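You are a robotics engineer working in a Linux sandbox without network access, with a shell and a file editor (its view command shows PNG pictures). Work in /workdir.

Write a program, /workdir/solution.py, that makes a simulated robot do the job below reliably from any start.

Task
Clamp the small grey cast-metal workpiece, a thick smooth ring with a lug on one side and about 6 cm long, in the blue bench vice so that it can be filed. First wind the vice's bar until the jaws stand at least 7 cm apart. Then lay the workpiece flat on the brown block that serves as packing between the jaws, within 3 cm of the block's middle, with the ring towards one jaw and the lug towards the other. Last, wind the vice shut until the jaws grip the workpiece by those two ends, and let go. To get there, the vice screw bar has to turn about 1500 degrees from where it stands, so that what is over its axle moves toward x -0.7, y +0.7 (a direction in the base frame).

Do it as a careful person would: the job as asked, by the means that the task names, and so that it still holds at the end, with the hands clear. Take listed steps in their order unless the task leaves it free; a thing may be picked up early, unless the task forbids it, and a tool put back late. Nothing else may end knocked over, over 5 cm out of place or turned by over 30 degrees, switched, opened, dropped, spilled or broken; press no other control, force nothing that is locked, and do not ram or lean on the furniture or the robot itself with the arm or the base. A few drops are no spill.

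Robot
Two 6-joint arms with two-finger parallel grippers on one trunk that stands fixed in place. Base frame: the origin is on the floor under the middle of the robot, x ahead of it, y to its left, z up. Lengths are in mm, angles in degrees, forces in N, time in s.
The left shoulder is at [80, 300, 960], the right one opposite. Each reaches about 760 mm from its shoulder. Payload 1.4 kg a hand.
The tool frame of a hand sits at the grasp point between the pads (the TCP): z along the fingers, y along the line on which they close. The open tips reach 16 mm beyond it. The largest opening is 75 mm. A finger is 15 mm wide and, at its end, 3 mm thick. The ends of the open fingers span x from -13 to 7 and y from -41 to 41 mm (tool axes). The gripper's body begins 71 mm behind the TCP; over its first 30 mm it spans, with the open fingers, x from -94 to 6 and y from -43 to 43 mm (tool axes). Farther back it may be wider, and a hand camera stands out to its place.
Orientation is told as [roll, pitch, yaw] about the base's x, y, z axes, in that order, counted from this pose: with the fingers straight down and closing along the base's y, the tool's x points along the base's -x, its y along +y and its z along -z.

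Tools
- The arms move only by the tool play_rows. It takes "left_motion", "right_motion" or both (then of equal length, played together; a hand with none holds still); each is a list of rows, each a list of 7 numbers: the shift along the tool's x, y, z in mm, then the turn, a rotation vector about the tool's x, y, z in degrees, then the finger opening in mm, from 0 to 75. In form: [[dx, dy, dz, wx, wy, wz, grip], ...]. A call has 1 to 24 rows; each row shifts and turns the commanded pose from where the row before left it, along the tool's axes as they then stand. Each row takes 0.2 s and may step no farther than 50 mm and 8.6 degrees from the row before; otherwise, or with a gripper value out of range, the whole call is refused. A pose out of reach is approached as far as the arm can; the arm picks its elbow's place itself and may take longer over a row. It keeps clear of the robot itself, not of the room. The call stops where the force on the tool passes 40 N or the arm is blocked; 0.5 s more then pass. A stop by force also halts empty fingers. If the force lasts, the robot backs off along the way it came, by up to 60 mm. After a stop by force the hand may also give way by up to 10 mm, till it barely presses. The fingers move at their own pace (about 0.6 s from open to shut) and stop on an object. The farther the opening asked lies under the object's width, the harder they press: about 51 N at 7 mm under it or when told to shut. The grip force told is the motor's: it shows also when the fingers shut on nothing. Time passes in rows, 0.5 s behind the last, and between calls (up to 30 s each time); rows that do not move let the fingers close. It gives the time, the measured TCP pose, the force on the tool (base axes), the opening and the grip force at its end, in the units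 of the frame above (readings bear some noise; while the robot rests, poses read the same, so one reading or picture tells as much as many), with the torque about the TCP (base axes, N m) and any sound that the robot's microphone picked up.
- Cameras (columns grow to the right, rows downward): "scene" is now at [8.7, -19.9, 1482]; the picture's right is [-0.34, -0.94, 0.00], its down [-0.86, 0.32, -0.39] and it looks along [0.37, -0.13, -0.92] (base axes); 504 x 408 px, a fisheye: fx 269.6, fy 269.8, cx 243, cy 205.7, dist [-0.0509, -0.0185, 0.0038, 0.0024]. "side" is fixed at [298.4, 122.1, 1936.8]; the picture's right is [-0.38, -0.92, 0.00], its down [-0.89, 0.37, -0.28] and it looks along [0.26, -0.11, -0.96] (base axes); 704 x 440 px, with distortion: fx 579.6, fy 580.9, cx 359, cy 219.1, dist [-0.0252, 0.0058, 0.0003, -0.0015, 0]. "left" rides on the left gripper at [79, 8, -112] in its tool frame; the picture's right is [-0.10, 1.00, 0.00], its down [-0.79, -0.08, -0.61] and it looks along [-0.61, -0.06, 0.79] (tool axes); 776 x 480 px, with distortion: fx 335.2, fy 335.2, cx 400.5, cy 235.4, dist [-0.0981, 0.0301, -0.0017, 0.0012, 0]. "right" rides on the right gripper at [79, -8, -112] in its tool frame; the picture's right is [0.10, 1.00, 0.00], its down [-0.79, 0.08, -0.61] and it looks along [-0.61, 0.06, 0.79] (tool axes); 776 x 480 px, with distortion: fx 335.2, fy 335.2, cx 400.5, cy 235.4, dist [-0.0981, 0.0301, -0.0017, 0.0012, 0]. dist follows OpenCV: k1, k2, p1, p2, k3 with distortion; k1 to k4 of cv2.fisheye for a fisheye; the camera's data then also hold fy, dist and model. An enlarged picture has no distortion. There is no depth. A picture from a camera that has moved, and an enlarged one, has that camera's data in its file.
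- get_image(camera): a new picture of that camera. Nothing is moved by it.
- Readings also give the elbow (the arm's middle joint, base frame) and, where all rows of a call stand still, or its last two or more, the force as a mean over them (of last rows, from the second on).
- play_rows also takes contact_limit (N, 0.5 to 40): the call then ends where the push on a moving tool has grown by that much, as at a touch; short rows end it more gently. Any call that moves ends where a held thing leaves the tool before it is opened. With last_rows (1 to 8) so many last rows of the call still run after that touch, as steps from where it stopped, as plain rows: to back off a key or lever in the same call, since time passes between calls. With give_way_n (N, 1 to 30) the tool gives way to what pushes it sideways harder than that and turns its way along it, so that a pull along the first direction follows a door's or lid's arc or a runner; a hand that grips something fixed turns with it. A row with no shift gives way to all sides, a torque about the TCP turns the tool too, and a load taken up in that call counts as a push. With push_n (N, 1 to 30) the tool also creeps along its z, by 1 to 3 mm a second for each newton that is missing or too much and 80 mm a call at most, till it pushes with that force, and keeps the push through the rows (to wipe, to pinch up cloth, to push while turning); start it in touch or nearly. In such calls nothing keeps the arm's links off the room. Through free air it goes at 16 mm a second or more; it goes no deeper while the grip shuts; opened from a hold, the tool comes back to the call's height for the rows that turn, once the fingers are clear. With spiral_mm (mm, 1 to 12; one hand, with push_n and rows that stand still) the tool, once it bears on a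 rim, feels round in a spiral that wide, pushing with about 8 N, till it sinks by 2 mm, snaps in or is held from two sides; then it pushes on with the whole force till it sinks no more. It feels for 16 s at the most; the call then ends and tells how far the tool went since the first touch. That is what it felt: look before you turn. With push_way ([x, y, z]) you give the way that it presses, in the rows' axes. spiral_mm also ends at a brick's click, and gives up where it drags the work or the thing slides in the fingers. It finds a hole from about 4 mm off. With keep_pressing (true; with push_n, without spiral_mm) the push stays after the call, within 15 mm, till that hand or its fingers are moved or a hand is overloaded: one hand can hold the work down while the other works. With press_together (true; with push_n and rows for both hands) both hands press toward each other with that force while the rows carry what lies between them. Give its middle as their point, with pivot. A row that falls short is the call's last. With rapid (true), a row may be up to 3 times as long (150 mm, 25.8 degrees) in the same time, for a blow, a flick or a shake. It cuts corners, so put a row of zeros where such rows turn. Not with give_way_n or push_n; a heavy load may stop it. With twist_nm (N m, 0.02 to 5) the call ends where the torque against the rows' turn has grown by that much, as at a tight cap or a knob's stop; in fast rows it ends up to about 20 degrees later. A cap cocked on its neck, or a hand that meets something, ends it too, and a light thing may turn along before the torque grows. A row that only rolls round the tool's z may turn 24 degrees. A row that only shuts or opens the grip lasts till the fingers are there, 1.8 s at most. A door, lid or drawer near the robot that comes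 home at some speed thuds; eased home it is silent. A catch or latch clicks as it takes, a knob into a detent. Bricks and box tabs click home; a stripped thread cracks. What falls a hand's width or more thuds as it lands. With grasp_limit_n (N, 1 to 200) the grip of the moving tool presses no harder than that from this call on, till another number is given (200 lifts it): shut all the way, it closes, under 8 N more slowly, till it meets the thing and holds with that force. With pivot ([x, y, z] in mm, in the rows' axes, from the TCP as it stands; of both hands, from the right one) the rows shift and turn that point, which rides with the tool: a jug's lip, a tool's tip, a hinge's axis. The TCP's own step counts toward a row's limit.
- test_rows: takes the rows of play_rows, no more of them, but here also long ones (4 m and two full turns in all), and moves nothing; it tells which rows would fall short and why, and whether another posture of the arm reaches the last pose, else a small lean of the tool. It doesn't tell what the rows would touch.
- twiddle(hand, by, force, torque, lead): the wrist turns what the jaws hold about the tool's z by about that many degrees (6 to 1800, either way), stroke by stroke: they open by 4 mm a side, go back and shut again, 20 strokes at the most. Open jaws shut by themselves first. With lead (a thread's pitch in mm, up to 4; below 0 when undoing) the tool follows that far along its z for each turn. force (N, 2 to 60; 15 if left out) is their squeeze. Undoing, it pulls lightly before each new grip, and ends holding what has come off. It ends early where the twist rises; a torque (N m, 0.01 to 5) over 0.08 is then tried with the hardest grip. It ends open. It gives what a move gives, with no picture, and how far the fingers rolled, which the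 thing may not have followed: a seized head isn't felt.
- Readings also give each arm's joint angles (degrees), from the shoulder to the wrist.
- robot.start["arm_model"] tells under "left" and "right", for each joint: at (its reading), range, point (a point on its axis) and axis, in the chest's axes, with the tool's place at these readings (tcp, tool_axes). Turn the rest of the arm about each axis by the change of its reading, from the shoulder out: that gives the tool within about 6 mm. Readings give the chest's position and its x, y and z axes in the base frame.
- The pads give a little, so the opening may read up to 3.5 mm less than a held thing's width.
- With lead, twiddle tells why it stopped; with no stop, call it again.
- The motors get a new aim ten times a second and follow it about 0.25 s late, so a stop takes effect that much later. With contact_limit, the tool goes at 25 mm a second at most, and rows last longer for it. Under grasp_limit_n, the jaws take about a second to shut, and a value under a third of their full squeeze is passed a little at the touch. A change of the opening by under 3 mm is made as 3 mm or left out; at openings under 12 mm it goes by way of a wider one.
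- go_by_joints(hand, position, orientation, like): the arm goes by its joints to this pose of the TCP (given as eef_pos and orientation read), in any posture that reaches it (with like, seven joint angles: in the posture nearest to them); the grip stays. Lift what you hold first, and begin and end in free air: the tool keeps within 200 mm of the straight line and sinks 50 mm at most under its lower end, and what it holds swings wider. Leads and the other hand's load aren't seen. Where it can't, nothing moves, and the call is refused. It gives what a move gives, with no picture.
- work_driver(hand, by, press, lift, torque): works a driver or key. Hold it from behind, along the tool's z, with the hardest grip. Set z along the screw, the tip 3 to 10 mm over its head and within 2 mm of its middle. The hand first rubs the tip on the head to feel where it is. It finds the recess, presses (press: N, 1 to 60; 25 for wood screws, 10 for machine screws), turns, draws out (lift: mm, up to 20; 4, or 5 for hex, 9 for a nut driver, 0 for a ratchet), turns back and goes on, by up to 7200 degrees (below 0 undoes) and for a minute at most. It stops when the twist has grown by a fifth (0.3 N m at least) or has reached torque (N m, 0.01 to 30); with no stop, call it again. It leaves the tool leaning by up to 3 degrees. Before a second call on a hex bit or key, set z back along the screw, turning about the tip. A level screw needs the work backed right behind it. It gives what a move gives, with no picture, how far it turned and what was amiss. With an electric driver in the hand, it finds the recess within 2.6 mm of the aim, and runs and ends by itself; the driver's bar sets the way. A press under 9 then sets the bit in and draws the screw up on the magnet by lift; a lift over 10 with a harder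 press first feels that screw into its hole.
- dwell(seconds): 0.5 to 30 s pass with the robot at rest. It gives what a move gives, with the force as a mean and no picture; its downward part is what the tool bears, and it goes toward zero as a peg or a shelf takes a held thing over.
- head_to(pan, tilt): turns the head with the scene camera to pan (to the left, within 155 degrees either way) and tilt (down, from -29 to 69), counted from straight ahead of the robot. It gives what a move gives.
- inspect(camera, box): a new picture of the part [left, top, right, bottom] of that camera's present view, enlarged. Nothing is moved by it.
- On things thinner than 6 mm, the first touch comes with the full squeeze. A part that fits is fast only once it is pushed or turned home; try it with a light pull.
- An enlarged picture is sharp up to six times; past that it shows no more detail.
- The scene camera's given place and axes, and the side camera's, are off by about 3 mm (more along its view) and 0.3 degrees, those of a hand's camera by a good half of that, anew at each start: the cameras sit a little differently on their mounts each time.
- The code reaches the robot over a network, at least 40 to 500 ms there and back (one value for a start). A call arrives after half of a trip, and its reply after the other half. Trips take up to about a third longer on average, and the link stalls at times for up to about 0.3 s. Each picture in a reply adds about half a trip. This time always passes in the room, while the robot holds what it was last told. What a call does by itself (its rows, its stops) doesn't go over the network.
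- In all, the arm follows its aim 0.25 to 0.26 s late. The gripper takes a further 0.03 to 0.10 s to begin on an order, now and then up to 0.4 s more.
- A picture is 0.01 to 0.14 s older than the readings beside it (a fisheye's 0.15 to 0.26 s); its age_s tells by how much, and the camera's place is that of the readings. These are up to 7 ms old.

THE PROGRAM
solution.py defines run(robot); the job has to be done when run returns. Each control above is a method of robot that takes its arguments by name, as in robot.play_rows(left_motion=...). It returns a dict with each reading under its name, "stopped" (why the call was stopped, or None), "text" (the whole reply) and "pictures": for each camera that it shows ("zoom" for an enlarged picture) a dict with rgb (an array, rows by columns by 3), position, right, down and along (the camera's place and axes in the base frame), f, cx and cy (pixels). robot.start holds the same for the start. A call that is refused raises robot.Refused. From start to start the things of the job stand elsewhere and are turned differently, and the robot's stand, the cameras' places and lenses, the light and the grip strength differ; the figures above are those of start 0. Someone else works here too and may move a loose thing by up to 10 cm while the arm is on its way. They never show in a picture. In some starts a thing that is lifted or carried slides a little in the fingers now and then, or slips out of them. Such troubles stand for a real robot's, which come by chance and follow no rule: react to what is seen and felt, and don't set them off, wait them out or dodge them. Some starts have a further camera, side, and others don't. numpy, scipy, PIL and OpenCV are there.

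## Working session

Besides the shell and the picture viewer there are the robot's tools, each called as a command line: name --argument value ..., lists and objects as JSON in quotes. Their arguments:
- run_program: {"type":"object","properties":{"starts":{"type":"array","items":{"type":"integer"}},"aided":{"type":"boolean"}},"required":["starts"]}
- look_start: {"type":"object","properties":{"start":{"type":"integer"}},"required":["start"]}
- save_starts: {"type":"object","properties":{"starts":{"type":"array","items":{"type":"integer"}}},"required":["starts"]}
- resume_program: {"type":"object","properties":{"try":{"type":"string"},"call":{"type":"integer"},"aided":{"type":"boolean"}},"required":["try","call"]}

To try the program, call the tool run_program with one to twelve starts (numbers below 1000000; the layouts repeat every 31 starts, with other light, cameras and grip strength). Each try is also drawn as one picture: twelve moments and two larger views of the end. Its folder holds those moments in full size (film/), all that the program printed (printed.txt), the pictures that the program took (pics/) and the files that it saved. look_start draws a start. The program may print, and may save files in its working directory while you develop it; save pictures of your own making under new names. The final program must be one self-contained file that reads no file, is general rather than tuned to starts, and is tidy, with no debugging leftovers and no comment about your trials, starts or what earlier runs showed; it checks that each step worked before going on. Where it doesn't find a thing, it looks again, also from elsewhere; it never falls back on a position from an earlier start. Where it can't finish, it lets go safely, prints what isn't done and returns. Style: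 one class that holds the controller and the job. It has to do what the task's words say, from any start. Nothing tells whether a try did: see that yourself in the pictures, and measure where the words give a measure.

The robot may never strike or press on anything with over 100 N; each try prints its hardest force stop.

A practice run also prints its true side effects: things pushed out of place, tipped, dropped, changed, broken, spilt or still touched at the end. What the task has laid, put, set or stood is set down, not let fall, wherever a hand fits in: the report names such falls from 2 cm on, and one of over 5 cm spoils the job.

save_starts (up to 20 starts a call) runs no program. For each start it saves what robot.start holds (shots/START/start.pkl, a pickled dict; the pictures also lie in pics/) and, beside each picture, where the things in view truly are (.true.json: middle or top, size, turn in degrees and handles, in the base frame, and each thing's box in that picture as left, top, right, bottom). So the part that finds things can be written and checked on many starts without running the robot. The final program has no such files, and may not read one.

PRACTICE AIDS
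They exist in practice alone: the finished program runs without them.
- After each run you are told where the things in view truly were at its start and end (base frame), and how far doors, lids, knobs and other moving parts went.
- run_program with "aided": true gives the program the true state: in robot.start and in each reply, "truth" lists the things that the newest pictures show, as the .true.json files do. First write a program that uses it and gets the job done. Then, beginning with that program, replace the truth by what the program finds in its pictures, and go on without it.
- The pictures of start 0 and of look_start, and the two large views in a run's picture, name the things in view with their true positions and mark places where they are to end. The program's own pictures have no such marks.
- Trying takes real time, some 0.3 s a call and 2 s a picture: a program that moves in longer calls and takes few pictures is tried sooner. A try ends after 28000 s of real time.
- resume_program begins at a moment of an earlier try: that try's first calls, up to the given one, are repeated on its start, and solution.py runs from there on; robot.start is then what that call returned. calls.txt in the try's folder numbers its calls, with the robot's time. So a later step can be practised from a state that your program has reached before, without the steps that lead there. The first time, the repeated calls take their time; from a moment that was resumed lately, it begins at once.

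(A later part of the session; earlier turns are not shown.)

```bash
cd /workdir; sed -n 380,745p dev/core.py
```

```text
def hide(view, hulls, margin):
    """Mark what lies behind these point sets (camera frame) as not to be looked at."""
    cover = np.zeros_like(view["hidden"])
    for hull in hulls:
        if hull[:, 2].min() > 5:
            cv2.fillConvexPoly(cover, cv2.convexHull(project(view, hull).astype(np.int32)), 1)
    size = 2 * int(margin * view["f"]) + 1
    view["hidden"] |= cv2.dilate(cover, np.ones((size, size), np.uint8))


def in_sight(view, points):
    pixels = project(view, points)
    size = np.array(view["hidden"].shape[::-1])
    inside = (points[..., 2] > 20) & (pixels > 3).all(-1) & (pixels < size - 4).all(-1)
    pixels = np.clip(pixels, 0, size - 1).astype(int)
    return inside & (view["hidden"][pixels[..., 1], pixels[..., 0]] == 0)


def first_hit(pieces, eye, points):
    """Along the rays from the eye through the points: depth of the first piece past the point, and its number."""
    rays = points - eye
    nearest, which = np.full(len(rays), np.inf), np.full(len(rays), -1)
    for number, piece in enumerate(pieces):
        planes = piece["planes"]
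        slope = planes[:, :3] @ rays.T
        slope[np.abs(slope) < 1e-9] = 1e-9
        cut = -(planes[:, :3] @ eye + planes[:, 3])[:, None] / slope
        enter, leave = np.where(slope < 0, cut, -np.inf).max(0), np.where(slope > 0, cut, np.inf).min(0)
        hit = (enter < leave) & (enter > 0) & (enter < nearest)
        nearest[hit], which[hit] = enter[hit], number
    return (nearest - 1) * np.linalg.norm(rays, axis=1), which


def pick(edges, keep):
    return {name: values[keep] for name, values in edges.items()}


def joined(*sets):
    return {name: np.concatenate([edges[name] for edges in sets]) for name in sets[0]}


def outline(pieces, eye, step=2.5):
    """Visible points on the pieces' outlines, with normals that point to the less blue side."""
    points, normals, owners = [], [], []
    for number, piece in enumerate(pieces):
        front = piece["faces"][:, :3] @ eye + piece["faces"][:, 3] > 0
        edges = piece["edges"][front[piece["edges"][:, 2]] != front[piece["edges"][:, 3]]]
        start, way = piece["points"][edges[:, 0]], np.diff(piece["points"][edges[:, :2]], axis=1)[:, 0]
        normal = unit(np.cross(way, start - eye))
        normal *= np.sign(((start - piece["points"].mean(0)) * normal).sum(1))[:, None]
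        counts = (np.linalg.norm(way, axis=1) / step + 0.7).astype(int)
        edge = np.repeat(np.arange(len(edges)), counts)
        part = (np.arange(len(edge)) - (np.cumsum(counts) - counts)[edge] + 0.5) / counts[edge]
        points.append(start[edge] + part[:, None] * way[edge] + normal[edge] * piece["rounding"])
        normals.append(normal[edge])
        owners.append(np.full(len(edge), number))
    points, normals, owners = np.vstack(points), np.vstack(normals), np.concatenate(owners)
    rounding = np.array([piece["rounding"] for piece in pieces])[owners]
    inner = first_hit(pieces, eye, points - normals)[1]
    depth, outer = first_hit(pieces, eye, points + normals * (1.0 + 0.45 * rounding[:, None]))
    ranks = {"blue": 2, "cast": 1, "steel": 0, "wood": 0, "cork": -1}
    blueness = np.array([ranks[piece["stuff"]] for piece in pieces] + [0])
    sign = np.sign(blueness[owners] - blueness[outer])
    edges = dict(point=points, normal=normals * sign[:, None], layer=np.zeros(len(points), int),
                 part=np.array([piece["part"] for piece in pieces])[owners])
    return pick(edges, (inner == owners) & (depth > -3 - rounding) & (sign != 0))


def workpiece_rims():
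    """Points round the bright top faces, normals to the darker side, part, and whether a wall must show below."""
    rims = []
    for part, x, z, radius, sense in (("ring", 0, 17.6, HOLE_RADIUS, -1), ("ring", 0, 17.2, RING_RADIUS, 1),
                                      ("lug", 35, 11.8, 2.6, -1), ("lug", 35, 11.4, 6.0, 1)):
        rims += [(radius * out + (x, 0, z), sense * out, part, sense > 0)
                 for out in circle(1.0, int(4 * radius)) if sense < 0 or abs(out[0]) < 0.93]
    for side, along in itertools.product((-1, 1), np.linspace(0.0, 1.0, 4)):
        rims += [((EAR_END + 0.3, side * (1.8 + 3.0 * along), 16.5), (-1, 0, 0), "ears", False)]
        rims += [((EAR_END + 1.0 + 2.0 * along, side * y, 16.5), (0, side * sense, 0), "ears", False)
                 for y, sense in ((5.6, 1), (0.9, -1))]
    return [np.array(column) for column in zip(*rims)]


WORKPIECE_RIMS = workpiece_rims()


def workpiece_edges(pose, eye, others=()):
    """The workpiece's outline, and the rims of its top faces, as far as they can be seen."""
    pieces = placed(WORKPIECE, pose) + list(others)
    edges = outline(pieces, eye, 1.5)
    points, normals, parts, walled = WORKPIECE_RIMS
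    points, normals = apply(pose, points), normals @ pose[:3, :3].T
    sight = unit(points - eye)
    shown = first_hit(pieces, eye, points + pose[:3, 2] * 1.5)[0] > -1.0
    across = unit(np.cross(np.cross(pose[:3, 2], normals), sight))
    across *= np.sign((across * normals).sum(1))[:, None]
    rims = dict(point=points, normal=across, layer=np.ones(len(points), int), part=parts)
    return joined(pick(edges, np.isin(edges["part"], ("ring", "lug"))),
                  pick(rims, shown & ~(walled & ((normals * sight).sum(1) > -0.1))))


def seen_from(view, camera, edges):
    """The edges that the view shows, with their pixels and their normals in the picture."""
    back = inverse(camera)
    edges = pick(edges, in_sight(view, apply(back, edges["point"])))
    pixels = project(view, apply(back, edges["point"]))
    beside = project(view, apply(back, edges["point"] + 0.2 * edges["normal"]))
    return dict(edges, pixel=pixels, across=unit(beside - pixels))


def slopes(view, blur):
    """For both layers, the way downhill at each pixel, nearly of length one on a clear edge."""
    smooth = cv2.GaussianBlur(view["layers"][..., :2], (0, 0), blur)
    slope = -np.stack(np.gradient(smooth, axis=(1, 0)), -1)
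    slope /= np.linalg.norm(slope, axis=-1, keepdims=True) + 0.012 / blur
    return slope.reshape(*smooth.shape[:2], 4).astype(np.float32)


def agreement(field, edges, offsets):
    """How well the picture's slopes agree with the edges when these are moved by each pixel offset."""
    weights = (np.eye(2)[edges["layer"]][:, :, None] * edges["across"][:, None]).reshape(-1, 4)
    scores = [np.einsum("onk,nk->o", sample(field, edges["pixel"] + some[:, None]), weights)
              for some in np.array_split(offsets, len(offsets) // 4000 + 1)]
    return np.concatenate(scores) / len(weights)


def pixel_grid(reach, step):
    span = np.arange(-int(reach / step), int(reach / step) + 1) * step
    return corners(span, span)


def fit_edges(view, edges, model, spread, reaches):
    """Least-squares fit of model(x), the edges' points in the camera's frame, to the picture.

    x starts at zero with the covariance spread; reaches are the search widths in pixels. Gives
    x, the information matrix of the picture alone, and for each edge point whether it was found.
    """
    prior = np.linalg.inv(spread)
    x, rows = np.zeros(len(prior)), np.arange(len(edges["layer"]))
    for reach in reaches:
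        points = model(x)
        pixels, pixel_size = project(view, points), np.median(points[:, 2]) / view["f"]
        steps = np.arange(-reach - 1.5, reach + 1.6, 0.5)
        profile = sample(view["layers"], pixels[:, None] + steps[:, None] * edges["across"][:, None])
        drop, steps = profile[:, :-4] - profile[:, 4:], steps[2:-2]
        strength, plain = drop[rows, :, edges["layer"]], drop[rows, :, edges["layer"] + 2]
        best = np.argmax(strength * np.exp(-0.5 * (steps / reach) ** 2), axis=1)
        plain = plain * (np.abs(steps - steps[best][:, None]) <= 2.5)
        peak = np.maximum(plain - 0.5 * plain.max(1, keepdims=True), 0) + 1e-9
        offset = (peak * steps).sum(1) / peak.sum(1)
        strength = strength[rows, best] * (plain.max(1) > 0)
        noise = np.hypot(0.7, 0.6 / pixel_size)
        weight = np.clip((strength - 0.003) / 0.015, 0, 1) / (1 + (3 * offset / reach) ** 2) / (3 * noise) ** 2
        slope = np.stack([((project(view, model(x + 1e-3 * axis)) - pixels) * edges["across"]).sum(1) / 1e-3
                          for axis in np.eye(len(x))], axis=1)
        information = slope.T @ (slope * weight[:, None])
        x = x + np.linalg.solve(information + prior, slope.T @ (weight * offset) - prior @ x)
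    return x, information, (strength > 0.005) & (np.abs(offset) < 1.5 * noise)


def narrowing(widest, narrowest=2.5):
    return np.geomspace(max(widest, narrowest), narrowest, 6)


def variances(*sigmas):
    return np.diag(np.square(np.array(sigmas, float)))


LYING = variances(3, 3, 0.01, 0.01, 0.01, 6)


def top_view(view, camera, middle, half, step, height):
    """The picture's layers laid out on a level square about the middle, and the points of that square."""
    span = np.arange(-half, half + 0.1, step)
    points = np.stack([*np.meshgrid(middle[0] + span, middle[1] + span), np.full((len(span),) * 2, height)], -1)
    local = apply(inverse(camera), points)
    return sample(view["layers"], project(view, local)), points, in_sight(view, local)


def ray_through(view, pixel):
    """The unit ray of a pixel, in the camera's frame."""
    ray = np.array([0.0, 0.0, 1.0])
    for _ in range(30):
        ray[:2] += (pixel - project(view, 1e3 * ray)) / view["f"]
    return unit(ray)


def vice_candidates(view):
    """Pixels in the middle of brown patches that have strong blue on all sides, the best first."""
    rgb = cv2.GaussianBlur(view["rgb"].astype(np.float32), (0, 0), 0.7)
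    red, green, blue = np.moveaxis(rgb, -1, 0)
    tint = view["layers"][..., 0] - np.median(view["layers"][..., 0])
    brown = ((tint < -0.06) & (green > 0.55 * red) & (green > 1.15 * blue)).astype(np.float32)
    strong_blue = (tint > 0.09).astype(np.float32)
    score = cv2.GaussianBlur(strong_blue, (0, 0), view["f"] / 25) * (0.03 + cv2.GaussianBlur(brown, (0, 0), view["f"] / 60))
    pixels = []
    while len(pixels) < 3 and score.max() > 0.002:
        pixels.append(np.array(cv2.minMaxLoc(score)[3], float))
        cv2.circle(score, tuple(int(value) for value in pixels[-1]), int(view["f"] / 8), 0.0, -1)
    return pixels


def fit_vice(view, camera, gap, bar, loose):
    """Refine the camera's pose in the vice frame and the jaws' opening; also gives the share of edges found."""
    spread = variances(20, 20, 20, 0.4, 0.4, 8, 10) if loose else variances(1, 1, 1, 0.1, 0.1, 0.2, 4)
    for widest in (0.012 * view["f"], 4.0) if loose else (0.005 * view["f"], 3.0):
        edges = seen_from(view, camera, outline(vice_pieces(gap, bar), camera[:3, 3]))
        edges = pick(edges, edges["part"] != "bar")
        if len(edges["part"]) < 60:
            return camera, gap, 0.0
        slide = np.outer(edges["part"] != "vice", (-1.0, 0.0, 0.0))
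        back = inverse(camera)
        x, _, found = fit_edges(view, edges, lambda x: apply(back @ small_move(x), edges["point"] + x[6] * slide),
                                spread, narrowing(widest))
        camera, gap = inverse(small_move(x)) @ camera, gap + x[6]
    return camera, gap, found.mean()


def search_vice(view):
    """The vice near the middle of an enlarged picture: camera pose in its frame, opening, share of edges found."""
    camera = camera_pose(view)
    size = np.array(view["hidden"].shape[::-1])
    ray = camera[:3, :3] @ ray_through(view, size / 2)
    blur = view["f"] / 300
    field, offsets, guesses = slopes(view, blur), pixel_grid(0.2 * size[0], 1.5 * blur), []
    for yaw, height in itertools.product(heading(ray) + np.arange(-100, 101, 8), (760.0, 830.0, 900.0, 970.0)):
        block = camera[:3, 3] + ray * (height + BLOCK_TOP - camera[2, 3]) / ray[2]
        vice = frame(turn_about(2, yaw), block) @ shift((55.0 - BLOCK_FROM_JAW, 0.0, -BLOCK_TOP))
        local = inverse(vice) @ camera
        edges = seen_from(view, local, outline(vice_pieces(55.0), local[:3, 3], 7.0))
        if len(edges["part"]) > 40:
            scores = agreement(field, edges, offsets)
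            depth = np.linalg.norm(block - camera[:3, 3]) * (ray @ camera[:3, 2])
            moved = np.append(offsets[scores.argmax()], 0.0) * depth / view["f"]
            guesses.append((scores.max(), local @ shift(-moved)))
    guesses.sort(key=lambda guess: -guess[0])
    fits = [fit_vice(view, local, 55.0, None, True) for _, local in guesses[:4]]
    camera, gap, _ = max(fits, key=lambda fit: fit[2], default=(camera, 55.0, 0.0))
    fits = [fit_vice(view, camera @ shift((0.0, down, 0.0)), gap + wider, None, True)
            for wider, down in itertools.product((-6.0, 0.0, 6.0, 14.0), (-3.0, 3.0))]
    return max(fits, key=lambda fit: fit[2])


def find_bar(view, camera, gap):
    """The bar's angle, and by how much it stands out from any other angle."""
    angles, eye, back = np.arange(0.0, 180.0, 1.5), camera[:3, 3], inverse(camera)
    spokes = spoke(angles)
    along = np.concatenate([np.arange(-76.0, -19, 3), np.arange(22.0, 77, 3)])
    middle = hub_at(gap) + along[:, None] * spokes[:, None]
    across = unit(np.cross(spokes[:, None], middle - eye))
    score = np.zeros(middle.shape[:2])
    for side in (-1, 1):
        inner, outer = (sample(view["layers"], project(view, apply(back, middle + across * side * offset)))
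                        for offset in (BAR_RADIUS - 1.7, BAR_RADIUS + 1.7))
        step = np.linalg.norm((inner - outer)[..., :2], axis=-1)
        score += step / (step + 0.03)
    free = first_hit(vice_pieces(gap), eye, middle.reshape(-1, 3))[0].reshape(score.shape) > 0
    free &= in_sight(view, apply(back, middle))
    score = ((score * free).sum(1) + 8 * np.median(score)) / (free.sum(1) + 8)
    best = angles[score.argmax()]
    return best, score.max() - score[np.abs(wrap(angles - best, 180.0)) > 15].max()


def fit_hand_camera(view, camera, spread, pieces):
    """The hand camera's pose in the vice frame, the picture's information on it, and the share of edges found."""
    edges = outline(pieces, camera[:3, 3], 2.0)
    edges = pick(edges, np.isin(edges["part"], ("vice", "jaw", "block")))
    sigma = np.sqrt(np.diag(spread))
    distance = np.linalg.norm(edges["point"] - camera[:3, 3], axis=1).mean()
    reach = np.clip(2.5 * view["f"] * (sigma[:2].max() / distance + np.radians(sigma[3:5].max())), 12, 70)
    blur = max(1.5, reach / 25)
    field, offsets, guesses = slopes(view, blur), pixel_grid(reach, blur), []
    for roll in (-6, -3, 0, 3, 6) if sigma[5] > 1.2 else (0,):
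        rolled = camera @ frame(turn_about(2, roll))
        seen = seen_from(view, rolled, pick(edges, slice(None, None, 2)))
        if len(seen["part"]) > 25:
            scores, middle = agreement(field, seen, offsets), seen["pixel"].mean(0)
            swing = np.cross(ray_through(view, middle + offsets[scores.argmax()]), ray_through(view, middle))
            guesses.append((scores.max(), rolled @ frame(turn(np.degrees(swing)))))
    if not guesses:
        return camera, np.zeros((6, 6)), 0.0
    camera = max(guesses, key=lambda guess: guess[0])[1]
    for widest in (max(6.0, reach / 4), 5.0):
        edges = seen_from(view, camera, outline(pieces, camera[:3, 3], 2.0))
        edges = pick(edges, np.isin(edges["part"], ("vice", "jaw", "block")))
        if len(edges["part"]) < 50:
            return camera, np.zeros((6, 6)), 0.0
        back = inverse(camera)
        x, information, found = fit_edges(view, edges, lambda x: apply(inverse(small_move(x)) @ back, edges["point"]),
                                          variances(15, 15, 15, 4, 4, 4), narrowing(widest))
        camera = camera @ small_move(x)
    return camera, information, found.mean()


def ring_candidates(view, camera, middle, half, floor, count):
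    """The places on a level square where the picture looks most like the ring's top face."""
    step = 1.2
    layers, points, visible = top_view(view, camera, middle, half, step, floor + RING_HEIGHT)
    field = slopes(dict(layers=layers), 1.2) * visible[..., None]
    span = np.arange(-16, 17) * step
    spokes = np.dstack(np.meshgrid(span, span))
    radius = np.linalg.norm(spokes, axis=2)
    outer, inner = (np.exp(-0.5 * ((radius - rim) / step) ** 2) for rim in (RING_RADIUS, HOLE_RADIUS))
    kernel = np.dstack([unit(spokes) * outer[..., None], unit(spokes) * (0.6 * outer - 1.5 * inner)[..., None]])
    score = sum(cv2.filter2D(np.float32(field[..., k]), -1, np.float32(kernel[..., k])) for k in range(4))
    places = []
    for _ in range(count):
        column, row = cv2.minMaxLoc(score)[3]
        places.append(points[row, column] - (0.0, 0.0, RING_HEIGHT))
        cv2.circle(score, (column, row), 14, -1e3, -1)
    return places


def fit_workpiece(view, camera, pose, spread, widest, others):
    """Refine the workpiece's pose; gives it with the picture's information and the shares of edges found."""
    for reach in (widest, 3.0):
        edges = seen_from(view, camera, workpiece_edges(pose, camera[:3, 3], others))
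        if (edges["part"] == "ring").sum() < 25:
            return Sighting(pose, np.zeros((6, 6)), 0.0, 0.0)
        own, onward = apply(inverse(pose), edges["point"]), inverse(camera) @ pose
        x, information, found = fit_edges(view, edges, lambda x: apply(onward @ small_move(x), own), spread,
                                          narrowing(reach))
        pose = pose @ small_move(x)
    ring = edges["part"] == "ring"
    return Sighting(pose, information, found[ring].mean(), found[~ring].sum() / ((~ring).sum() + 25))


def best_of(sightings, pose):
    return max(sightings, key=lambda seen: seen.ring + seen.lug, default=Sighting(pose, np.zeros((6, 6)), 0.0, 0.0))


def track_workpiece(view, camera, pose, reach, spread, others):
    """The workpiece within reach mm of this pose across the line of sight."""
    edges = seen_from(view, camera, workpiece_edges(pose, camera[:3, 3], others))
    if len(edges["part"]) < 25:
        return best_of([], pose)
    pixel_size = apply(inverse(camera), [pose[:3, 3]])[0, 2] / view["f"]
    blur = max(1.3, 0.7 / pixel_size)
    offsets = pixel_grid(reach / pixel_size, blur)
    offset = offsets[agreement(slopes(view, blur), edges, offsets).argmax()]
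    return fit_workpiece(view, camera, shift(camera[:3, :2] @ offset * pixel_size) @ pose, spread, 4 * blur, others)


def search_workpiece(view, camera, place, others):
    """The workpiece lying flat, turned any way, with its ring near this place."""
    eye, field = camera[:3, 3], slopes(view, 1.3)
    edges = seen_from(view, camera, workpiece_edges(shift(place), eye, others))
    edges = pick(edges, edges["part"] == "ring")
    if len(edges["part"]) < 25:
        return best_of([], shift(place))
    nearby = place + np.c_[pixel_grid(4.0, 0.5), np.zeros(17 * 17)]
    pixels = project(view, apply(inverse(camera), np.vstack([place, nearby])))
    place = nearby[agreement(field, edges, pixels[1:] - pixels[0]).argmax()]
    guesses = []
    for yaw in np.arange(0.0, 360.0, 6.0):
        pose = flat_pose(*place, yaw)
        edges = seen_from(view, camera, workpiece_edges(pose, eye, others))
        edges = pick(edges, edges["part"] != "ring")
        count = len(edges["part"])
        if count and distance_to(others, apply(pose, WORKPIECE_POINTS)).min() > -3.0:
            guesses.append((agreement(field, edges, pixel_grid(1.0, 1.0)).max() * count / (count + 25), pose))
    guesses.sort(key=lambda guess: -guess[0])
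    return best_of([fit_workpiece(view, camera, pose, LYING, 4.0, others) for _, pose in guesses[:3]], shift(place))
```

```bash
cd /workdir; grep -v "push_bar\|hand fit" runs/034_start400/trace.txt | cut -c1-260 | head -80; cat dev/hook.py
```

```text
#12 t=14 find_vice: [481.7, -78.1, 865.9, 0. , 0. , -45.1], 50.7, 30.0
#12 t=14 plan_crank: left, [ 8.1, -3. , -5. ], [ 2.1, 9.5, -2.2]
#15 t=20 sight_vice: left, [ 0.2, -0.8, 0.3, -1. , 1.4, 4.2, -2.6, 8.2, 1.9]
#17 t=23 sight_vice: left, [ 0.3, -0.7, 0.8, -1.1, 1. , 4.4, -1.7, 8.8, 3.6]
#20 t=26 approach: [ 1.2, -0.4, 0.9, -0.1, -0.2, -0.2], push, [-3.3, 0. , 2. ], true, None
#96 t=117 measure_vice: 76.0, 72.0, [None, None]
#97 t=117 find_workpiece: [144.3, 131.8, 0. , 44.7, 0. ], true, None
#98 t=117 plan_move: 51.0, r [144.3 131.8 0. ] az85 t50 l4, r [ 58. -156. 0.] az-20 t38 l4, 300.0
#100 t=125 sight_vice: right, [-0.2, -0.1, 0.6, -1.3, -0.3, 1.6, -3.4, -1.7, -1.3]
   track: ring 0.98 lug 0.59 [ 0.5 -1.6  0.1  0.2  0.  -1.5]
#100 t=125 sight_workpiece: [144.1, 131.2, -0. , 43.5, 0. ], true, None, [-0.2, -0. , 0.5, -1.3, -0.6, 1.4, -2.6, -1.6, -1.3]
#106 t=133 approach: [ 1.6, 1.5, -2.3, 0.5, -0.3, 0. ], push, [-0.5, -1.5, 0.2], true, None
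#108 t=136 pick_up: 32.9, [144.6, 130.2, 32.1, 43.5, 1.6], true, None
#111 t=144 sight_vice: right, [ 0.2, -0.1, 0.9, -2.4, -1.7, 0.5, 0.2, -4.2, -2.7]
#112 t=145 approach: [-0.8, 0.1, -2.1, -0.1, 0.6, 0.5], push, [ 1. , -0.1, -1. ], true, None
#115 t=149 approach: [-0.2, 0.6, -0.4, -0. , -0.3, 0.3], push, [ 0.4, -0.3, -0.5], true, None
#117 t=153 put_down: [ 57.9, -155.3, 0. , -59.7, 0. ], true, None
#120 t=160 find_workpiece: [ 55.8, -155.5, 0. , -82.4, 0. ], true, None
#121 t=160 plan_move: 21.0, r [ 55.8 -155.5 0. ] az128 t38 l4, r [-28. 0. 92.] az30 t38 l4, 180.0
#123 t=168 sight_vice: right, [ 0.3, -0.7, 0.8, -1.1, -1.6, 1. , 1.9, -2.3, -2. ]
   track: ring 1.00 lug 0.73 [ 0.1 -0.2 -0.3  0.1 -0.   1.1]
#123 t=168 sight_workpiece: [ 55.9, -155.8, -0.2, -81.4, 0. ], true, None, [ 0.3, -0.7, 0.8, -1.1, -1.6, 1.1, 1.9, -2.2, -2. ]
  #127 STOP stopped in row 4 (right hand): the force on the tool passed its limit at 43 N (the readings are from after the stop); the commanded pose is now the measured one
Trouble while laying the workpiece on the block: stopped in row 4 (right hand): the force on the tool passed its limit at 43 N (the readings are from after the stop); the commanded pose is now the measured one
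#130 t=179 measure_vice: 76.0, 72.0, [None, None]
#131 t=179 find_workpiece: [ 55.9, -155.5, 0. , -82.6, 0. ], true, None
#132 t=179 plan_move: 21.0, r [ 55.9 -155.5 0. ] az127 t38 l4, r [-28. 0. 92.] az30 t38 l4, 180.0
#134 t=189 sight_vice: right, [ 0.3, -0.8, 0.8, -1. , -1.5, 1.3, 2.3, -1.8, -1.9]
   track: ring 1.00 lug 0.73 [-0.2 -0.3  0.   0.1 -0.   1.1]
#134 t=189 sight_workpiece: [ 55.7, -155.8, 0. , -81.5, 0. ], true, None, [ 0.3, -0.8, 0.8, -1. , -1.5, 1.3, 2.4, -1.8, -1.9]
  #138 STOP stopped in row 3 (right hand): the force on the tool passed its limit at 42 N (the readings are from after the stop); the commanded pose is now the measured one
Trouble while laying the workpiece on the block: stopped in row 3 (right hand): the force on the tool passed its limit at 42 N (the readings are from after the stop); the commanded pose is now the measured one
#141 t=199 measure_vice: 76.0, 72.0, [None, None]
#142 t=199 find_workpiece: [ 55.9, -155.5, 0. , -82.4, 0. ], true, None
#143 t=199 plan_move: 21.0, r [ 55.9 -155.5 0. ] az128 t38 l4, r [-28. 0. 92.] az30 t38 l4, 180.0
#145 t=209 sight_vice: right, [ 0.3, -0.8, 0.8, -1. , -1.4, 1.3, 2.7, -1.6, -1.8]
   track: ring 1.00 lug 0.73 [-0.  -0.4  0.2  0.1 -0.   1. ]
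#145 t=209 sight_workpiece: [ 55.8, -155.9, 0.2, -81.4, 0. ], true, None, [ 0.3, -0.8, 0.8, -1. , -1.4, 1.3, 2.8, -1.6, -1.8]
  #149 STOP stopped in row 3 (right hand): the force on the tool passed its limit at 42 N (the readings are from after the stop); the commanded pose is now the measured one
Trouble while laying the workpiece on the block: stopped in row 3 (right hand): the force on the tool passed its limit at 42 N (the readings are from after the stop); the commanded pose is now the measured one
#152 t=219 measure_vice: 76.0, 72.0, [None, None]
#153 t=219 find_workpiece: [ 55.8, -155.5, 0. , -82.4, 0. ], true, None
#154 t=219 plan_move: 21.0, r [ 55.8 -155.5 0. ] az128 t38 l4, r [-28. 0. 92.] az30 t38 l4, 180.0
#156 t=229 sight_vice: right, [ 0.3, -0.9, 0.8, -1. , -1.4, 1.4, 2.8, -1.5, -1.8]
   track: ring 1.00 lug 0.74 [-0.3 -0.4  0.3  0.1 -0.   0.9]
#156 t=229 sight_workpiece: [ 55.5, -155.9, 0.3, -81.6, 0. ], true, None, [ 0.3, -0.9, 0.8, -1. , -1.4, 1.4, 2.8, -1.5, -1.8]
  #160 STOP stopped in row 3 (right hand): the force on the tool passed its limit at 44 N (the readings are from after the stop); the commanded pose is now the measured one
Trouble while laying the workpiece on the block: stopped in row 3 (right hand): the force on the tool passed its limit at 44 N (the readings are from after the stop); the commanded pose is now the measured one
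#163 t=240 measure_vice: 76.0, 72.0, [None, None]
#164 t=240 find_workpiece: [ 55.9, -155.5, 0. , -82.5, 0. ], true, None
#165 t=240 plan_move: 21.0, r [ 55.9 -155.5 0. ] az128 t38 l4, r [-28. 0. 92.] az30 t38 l4, 180.0
#167 t=249 sight_vice: right, [ 0.3, -0.9, 0.8, -0.9, -1.4, 1.4, 3. , -1.4, -1.8]
   track: ring 0.99 lug 0.74 [ 0.  -0.5  0.8  0.1 -0.   1. ]
#167 t=249 sight_workpiece: [ 55.9, -156. , 0.7, -81.5, 0. ], true, None, [ 0.3, -0.9, 0.8, -0.9, -1.4, 1.4, 3. , -1.4, -1.8]
  #171 STOP stopped in row 3 (right hand): the force on the tool passed its limit at 44 N (the readings are from after the stop); the commanded pose is now the measured one
Trouble while laying the workpiece on the block: stopped in row 3 (right hand): the force on the tool passed its limit at 44 N (the readings are from after the stop); the commanded pose is now the measured one
#174 t=260 measure_vice: 76.0, 72.0, [None, None]
#175 t=260 find_workpiece: [ 55.9, -155.5, 0. , -82.4, 0. ], true, None
#176 t=260 plan_move: 21.0, r [ 55.9 -155.5 0. ] az128 t38 l4, r [-28. 0. 92.] az30 t38 l4, 180.0
#178 t=270 sight_vice: right, [ 0.3, -0.9, 0.8, -0.9, -1.4, 1.4, 3.1, -1.3, -1.8]
   track: ring 0.99 lug 0.73 [-0.4 -0.4  0.4  0.1 -0.   1. ]
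#178 t=270 sight_workpiece: [ 55.4, -155.9, 0.4, -81.4, 0. ], true, None, [ 0.3, -0.9, 0.8, -1. , -1.3, 1.4, 3.1, -1.3, -1.8]
  #182 STOP stopped in row 3 (right hand): the force on the tool passed its limit at 43 N (the readings are from after the stop); the commanded pose is now the measured one
Trouble while laying the workpiece on the block: stopped in row 3 (right hand): the force on the tool passed its limit at 43 N (the readings are from after the stop); the commanded pose is now the measured one
Not done: laying the workpiece on the block, and what comes after it.


# ---- development only
import pickle, time, traceback
np.set_printoptions(precision=1, suppress=True, linewidth=200)


class Spy:
    def __init__(self, robot):
        self.robot, self.start, self.Refused = robot, robot.start, robot.Refused
        self.log, self.truth, self.job, self.n = [], {}, None, 0
        self.note(robot.start)

    def note(self, reply):
        for thing in reply.get("truth") or []:
            self.truth[thing["name"]] = thing

    def __getattr__(self, name):
        def call(**kwargs):
            reply = getattr(self.robot, name)(**kwargs)
            self.n += 1
            self.note(reply)
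            state = {k: pickle.loads(pickle.dumps(v)) for k, v in vars(self.job).items() if k not in ("robot", "scene", "reading", "stations", "taken_from", "clutter")} if self.job else {}
            if self.job:
                state["reading"] = {k: v for k, v in self.job.reading.items() if k != "pictures"}
            self.log.append(dict(n=self.n, name=name, kwargs=kwargs, reply=reply, state=state))
            if reply.get("stopped"):
                print(f"  #{self.n} STOP", reply["stopped"])
            return reply
        return call

    def save(self):
        pickle.dump(self.log, open("log.pkl", "wb"))


def traced(name, show):
    plain = getattr(ViceJob, name)
    def method(self, *args, **kwargs):
        began = time.process_time()
        result = plain(self, *args, **kwargs)
        text = str(show(self, result, *args)).replace("np.float64", "").replace("array", "").replace("(", "").replace(")", "").replace("'", "")
        print(f"#{self.robot.n} t={self.reading.get('time_s', 0):.0f} {name}:", " ".join(text.split()))
        return result
    setattr(ViceJob, name, method)


def true_now(job):
    return [job.robot.truth.get(name, {}).get("now") for name in ("vice screw bar", "vice jaw")]


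plain_fit_hand_camera = fit_hand_camera
def fit_hand_camera(view, camera, spread, pieces):
    result = plain_fit_hand_camera(view, camera, spread, pieces)
    tcp = np.array([[-8.0, 67.0, 137.0]])
    print("   hand fit: found %.2f" % result[2], "cam miss", six_of(inverse(camera) @ result[0]), "tcp miss", (apply(result[0], tcp) - apply(camera, tcp))[0],
          "sigma", np.sqrt(np.diag(np.linalg.inv(result[1] + 1e-6 * np.eye(6)))))
    return result


traced("find_vice", lambda j, r: (six_of(j.vice), round(j.gap, 1), j.bar))
traced("measure_vice", lambda j, r: (round(j.gap, 1), j.bar, true_now(j)))
traced("sight_vice", lambda j, r, hand, *a: (hand, j.error[hand]))
traced("plan_crank", lambda j, r: (r[0], r[1][:, 2].round(2) * 10, r[1][:, 0].round(2) * 10))


def crank_line(j, r, by, twist):
    hand = j.crank[0]
    spot = apply(j.tool(hand), [CRANK_POINT])[0] - hub_at(j.gap)
    return "by %.0f ff %.2f felt %.2f finger %.0f bar %.0f gap %.1f R %.0f x %.1f" % (by, twist, r, j.finger, j.bar, j.gap, np.hypot(*spot[1:]), spot[0]), true_now(j), j.push(hand)


traced("push_bar", crank_line)


def true_vice(j):
    b = j.robot.truth["vice screw bar"]
    a = -np.array(b["axis"])
    return flat_pose(*(np.array(b["pivot"]) + (58 + b["now"] / 60) * a)[:2], 868, heading(a))


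def true_piece(j):
    """x, y, z, yaw in the true vice frame, and the height"""
    t = j.robot.truth.get("cast alloy bracket")
    if t is None or "vice screw bar" not in j.robot.truth:
        return None
    pose = inverse(true_vice(j)) @ flat_pose(*t["centre"][:2], t["foot_top_z"][0], t["yaw"] + 180) @ shift((-10, 0, 0))
    return np.array([*pose[:3, 3], heading(pose[:3, 0]), t["foot_top_z"][1] - t["foot_top_z"][0], t["tilt"]])


def four(pose):
    return np.array([*pose[:3, 3], heading(pose[:3, 0]), np.degrees(np.arccos(np.clip(pose[2, 2], -1, 1)))])


def station_text(st):
    return "%s %s az%.0f t%.0f l%.0f" % (st.hand[0], st.place, wrap(st.azimuth), st.tilt, st.lift)


traced("find_workpiece", lambda j, r: (four(j.piece), "true", true_piece(j)))
traced("sight_workpiece", lambda j, r, hand: (four(r), "true", true_piece(j), j.error[hand]))
traced("approach", lambda j, r, hand, pose, *a: (difference(j.tool(hand), pose), "push", j.push(hand), "true", true_piece(j)))
traced("plan_move", lambda j, r: (np.round(r[3]), station_text(r[0]), station_text(r[1]), r[2]))
traced("pick_up", lambda j, r, st: (j.reading[st.hand + "_finger_gap"], four(j.tool(st.hand) @ j.held[st.hand]), "true", true_piece(j)))
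traced("put_down", lambda j, r, st, yaw: (four(j.piece), "true", true_piece(j)))


plain_track = track_workpiece
def track_workpiece(view, camera, pose, *args):
    seen = plain_track(view, camera, pose, *args)
    print("   track: ring %.2f lug %.2f" % (seen.ring, seen.lug), difference(seen.pose, pose))
    return seen
traced("drag", lambda j, r, hand, pose, way, force: (hand, "tilt %.0f roll %.0f" % (np.degrees(np.arccos(-pose[2, 2])), np.degrees(np.arctan2(abs(pose[2, 1]), abs(pose[2, 0])))), way[-1], four(j.piece), "true", true_piece(j)))
```

```bash
cd /workdir; ls runs/034_start400 runs/034_start400/film; grep -v "push_bar\|hand fit" runs/034_start421/trace.txt | cut -c1-260 | head -70
```

```text
runs/034_start400:
calls.txt
film
film.png
log.pkl
pics
printed.txt
solution.py
trace.txt

runs/034_start400/film:
00_0s.png
01_14s.png
02_38s.png
03_57s.png
04_74s.png
05_89s.png
06_112s.png
07_136s.png
08_162s.png
09_192s.png
10_243s.png
11_280s.png
#12 t=16 find_vice: [651.3, -74.7, 871.7, 0. , 0. , -0.4], 52.7, 30.0
#12 t=16 plan_crank: left, [ 9.3, -3.4, -1.7], [ 3.4, 9.4, -0. ]
#16 t=24 sight_vice: left, [0., 0., 0., 0., 0., 0., 0., 0., 0.]
#18 t=26 sight_vice: left, [-0.6, -0.1, 1. , -6. , 0.3, 5.5, -6.9, 0.4, -0.8]
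#20 t=29 approach: [-0.2, -0.6, 1. , -0. , -0.1, -0.2], push, [ 0.5, -0.1, -0.5], true, None
#90 t=122 measure_vice: 77.2, 76.5, [None, None]
#91 t=122 find_workpiece: [ 92.2, 200.6, -0. , 1.8, 0. ], true, None
#92 t=122 plan_move: 125.0, l [ 92.2 200.6 -0. ] az2 t66 l4, l [ 72. 180. 0.] az-40 t66 l4, 320.0
#94 t=130 sight_vice: left, [-0.9, -0.5, 1.1, -5.7, -1.6, 5.5, -8.3, -3.2, -2.8]
   track: ring 1.00 lug 0.45 [ 1.9 -1.6 -0.8  0.  -0.1 -0.3]
#94 t=130 sight_workpiece: [ 94.1, 199.3, -0.4, 1.4, 0. ], true, None, [-0.9, -0.5, 1. , -5.6, -1.6, 5.7, -8.3, -3. , -3. ]
#100 t=139 approach: [ 0.6, 0.4, -2. , 0. , -0.3, -0.1], push, [-1.8, 0.2, 0.4], true, None
#102 t=143 pick_up: 32.5, [ 95.4, 198.2, 34.1, 1.4, 2.1], true, None
#104 t=145 sight_vice: left, [-0.9, -0.5, 1. , -5.6, -1.6, 5.7, -8.3, -3. , -3. ]
#106 t=147 approach: [ 0.1, 0.3, 1.9, 0. , -0.2, -0.2], push, [-3.3, 1.9, 2.5], true, None
#109 t=152 approach: [-0.6, 0.7, -0.2, 0.1, -0. , -0.1], push, [ 0.9, -0.8, -0.8], true, None
#111 t=156 put_down: [ 71.4, 180.7, 0. , -40.1, 0. ], true, None
#113 t=159 find_workpiece: [ 68.3, 179.7, 0. , -41.1, 0. ], true, None
#114 t=159 plan_move: 108.0, l [ 68.3 179.7 0. ] az9 t63 l4, l [ 24. 194. 0.] az-60 t63 l9, 250.0
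#116 t=166 sight_vice: left, [-1.1, -0.6, 0.7, -4.3, -2.6, 4.9, -6.9, -5.7, -0.9]
   track: ring 0.98 lug 0.56 [ 1.1 -1.4 -0.6 -0.1 -0.1  0.4]
#116 t=166 sight_workpiece: [ 69.3, 178.5, -0.4, -40.7, 0. ], true, None, [-1.2, -0.6, 0.7, -4.3, -2.6, 4.9, -6.8, -5.6, -0.8]
#120 t=173 approach: [ 1.1, -0.3, 1.5, 0.1, -0.1, -0. ], push, [ 1.6, -0.1, -1.5], true, None
#122 t=177 pick_up: 32.4, [ 69.8, 177.1, 31.1, -40.9, 2.4], true, None
#124 t=180 sight_vice: left, [-0.6, -0.3, -0.2, -2.7, -1.4, 4.5, -9.5, -2.7, 1.1]
#127 t=185 approach: [ -1.5, -0.9, -12.3, 0.2, 0.9, -0. ], push, [-1.2, 1.1, 0.9], true, None
#130 t=188 approach: [ 0. , -1.1, 1.5, 0.1, -0.2, -0. ], push, [ 0.2, -0.7, -0.9], true, None
#132 t=192 put_down: [ 24.1, 192.9, 0. , -110. , 0. ], true, None
#134 t=195 find_workpiece: [ 25.6, 194. , 0. , -98. , 0. ], true, None
#135 t=195 plan_move: 114.0, l [ 25.6 194. 0. ] az-48 t55 l9, l [ 24. 192. 0.] az-60 t63 l9, 250.0
#137 t=202 sight_vice: left, [ -0.3, -0.5, 0.2, -3.2, -0.9, 4. , -11.2, -2.4, -0.4]
   track: ring 0.99 lug 0.65 [ 0.1  0.3 -2.1 -0.1 -0.  -0.4]
#137 t=202 sight_workpiece: [ 25.9, 194.2, -1.3, -98.5, 0. ], true, None, [ -0.4, -0.5, 0.1, -3.1, -1. , 4.1, -11.1, -2.5, -0.1]
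#143 t=211 approach: [-3.4, 0.4, -5.2, 0.3, 1.1, 0.2], push, [ 0.6, -0.2, -0.4], true, None
#145 t=215 pick_up: 32.5, [ 28.8, 192.2, 34.6, -98.4, 3.4], true, None
#147 t=216 sight_vice: left, [-0.4, -0.7, 0.2, -2.4, -1.2, 3.7, -9.5, -2.4, -0.8]
#148 t=218 approach: [ 0.2, -0.4, -0.1, 0. , 0.2, -0. ], push, [ 0.1, -0.1, 1.4], true, None
#151 t=222 approach: [ 0.4, 0.2, -0.1, -0.2, 0.1, -0. ], push, [-0.2, -0.3, -0.3], true, None
#153 t=226 put_down: [ 24.4, 192.1, 0. , -110. , 0. ], true, None
#155 t=229 find_workpiece: [ 23.7, 185.4, 0. , -96.1, 0. ], true, None
#156 t=229 plan_move: 123.0, l [ 23.7 185.4 0. ] az-46 t55 l4, l [ 24. 194. 0.] az-60 t63 l9, 250.0
#158 t=235 sight_vice: left, [ -0.3, -1. , 0.7, -3.3, -1. , 3.6, -10.5, -1.9, -2.2]
   track: ring 0.99 lug 0.66 [-0.2  0.2 -2.3 -0.1 -0.  -0.4]
#158 t=235 sight_workpiece: [ 23.7, 185.6, -1.5, -96.5, 0. ], true, None, [ -0.4, -1. , 0.5, -3.2, -1.1, 3.8, -10.5, -2. , -1.8]
#163 t=243 approach: [ 0.8, 0.6, -0.5, 0.1, -0.1, -0. ], push, [ 0. , -0.4, -0.7], true, None
#165 t=246 pick_up: 32.5, [ 25.7, 184.9, 34. , -96.3, 2.9], true, None
#167 t=248 sight_vice: left, [-0.4, -0.8, 0.8, -3.5, -0.9, 3.7, -9.2, -2. , -2.5]
#168 t=249 approach: [-0.5, -0.7, -2.1, 0.3, 0.1, -0.1], push, [-0.3, -0.4, 0.2], true, None
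#171 t=253 approach: [ 1.1, 0.8, 1.8, -0.1, -0.5, 0.1], push, [ 0.1, -0.4, -0.4], true, None
#173 t=257 put_down: [ 25.2, 194.8, 0. , -109.9, 0. ], true, None
#175 t=260 find_workpiece: [ 28.5, 192.2, 0. , -100.6, 0. ], true, None
#176 t=260 plan_move: 125.0, l [ 28.5 192.2 0. ] az-51 t55 l4, l [ 24. 194. 0.] az-60 t63 l9, 250.0
#178 t=267 sight_vice: left, [ -0.3, -1. , 0.7, -3.5, -0.7, 3.6, -10.1, -0.6, -3.6]
   track: ring 0.98 lug 0.65 [-0.1  0.6 -2.7 -0.1  0.  -0.2]
#178 t=267 sight_workpiece: [ 28.6, 192.6, -1.7, -100.9, 0. ], true, None, [ -0.4, -1. , 0.6, -3.4, -0.8, 3.7, -10. , -0.9, -3.2]
#184 t=276 approach: [ 3.2, -0.7, 1.5, -0.3, -1. , 0. ], push, [-0.9, 0.3, -1.4], true, None
#186 t=279 pick_up: 32.5, [ 28.6, 194.1, 28.4, -100.8, 1.7], true, None
#188 t=281 sight_vice: left, [-0.4, -1. , 0.6, -2.8, -1.3, 3.8, -9. , -1.3, -3.7]
#190 t=283 approach: [-0.4, -0.8, -1.6, -0.1, 0.1, -0.1], push, [-1.6, 1.5, 2. ], true, None
#193 t=287 approach: [ 0.3, 0.4, -0.1, -0.1, 0. , 0.1], push, [-0.2, -0.1, -0.2], true, None
#195 t=291 put_down: [ 24.3, 194.4, 0. , -109.9, 0. ], true, None
#197 t=294 find_workpiece: [ 28.1, 187.2, 0. , -97.4, 0. ], true, None
#198 t=294 plan_move: 124.0, l [ 28.1 187.2 0. ] az-47 t55 l4, l [ 24. 194. 0.] az-60 t63 l9, 250.0
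#200 t=301 sight_vice: left, [-0.4, -1.2, 0.8, -3.4, -0.7, 3.6, -9.4, -0.1, -4.8]
   track: ring 0.99 lug 0.64 [-0.   0.4 -3.  -0.1 -0.  -0.2]
#200 t=301 sight_workpiece: [ 28.4, 187.5, -2. , -97.7, 0. ], true, None, [-0.4, -1.2, 0.7, -3.2, -0.8, 3.8, -9.4, -0.4, -4.3]
#205 t=309 approach: [ 0.6, 0.7, -0.3, -0.1, -0.1, 0. ], push, [ 0.7, -0.8, -1.3], true, None
#207 t=313 pick_up: 32.5, [ 30.3, 187.3, 29. , -97.6, 2.4], true, None
#209 t=314 sight_vice: left, [-0.4, -1.2, 0.7, -2.7, -1.2, 3.7, -8.5, -0.7, -4.8]
#212 t=318 approach: [-1. , 0.9, 0.5, -0. , 0.3, -0. ], push, [ 0.1, -0.5, 0.2], true, None
```

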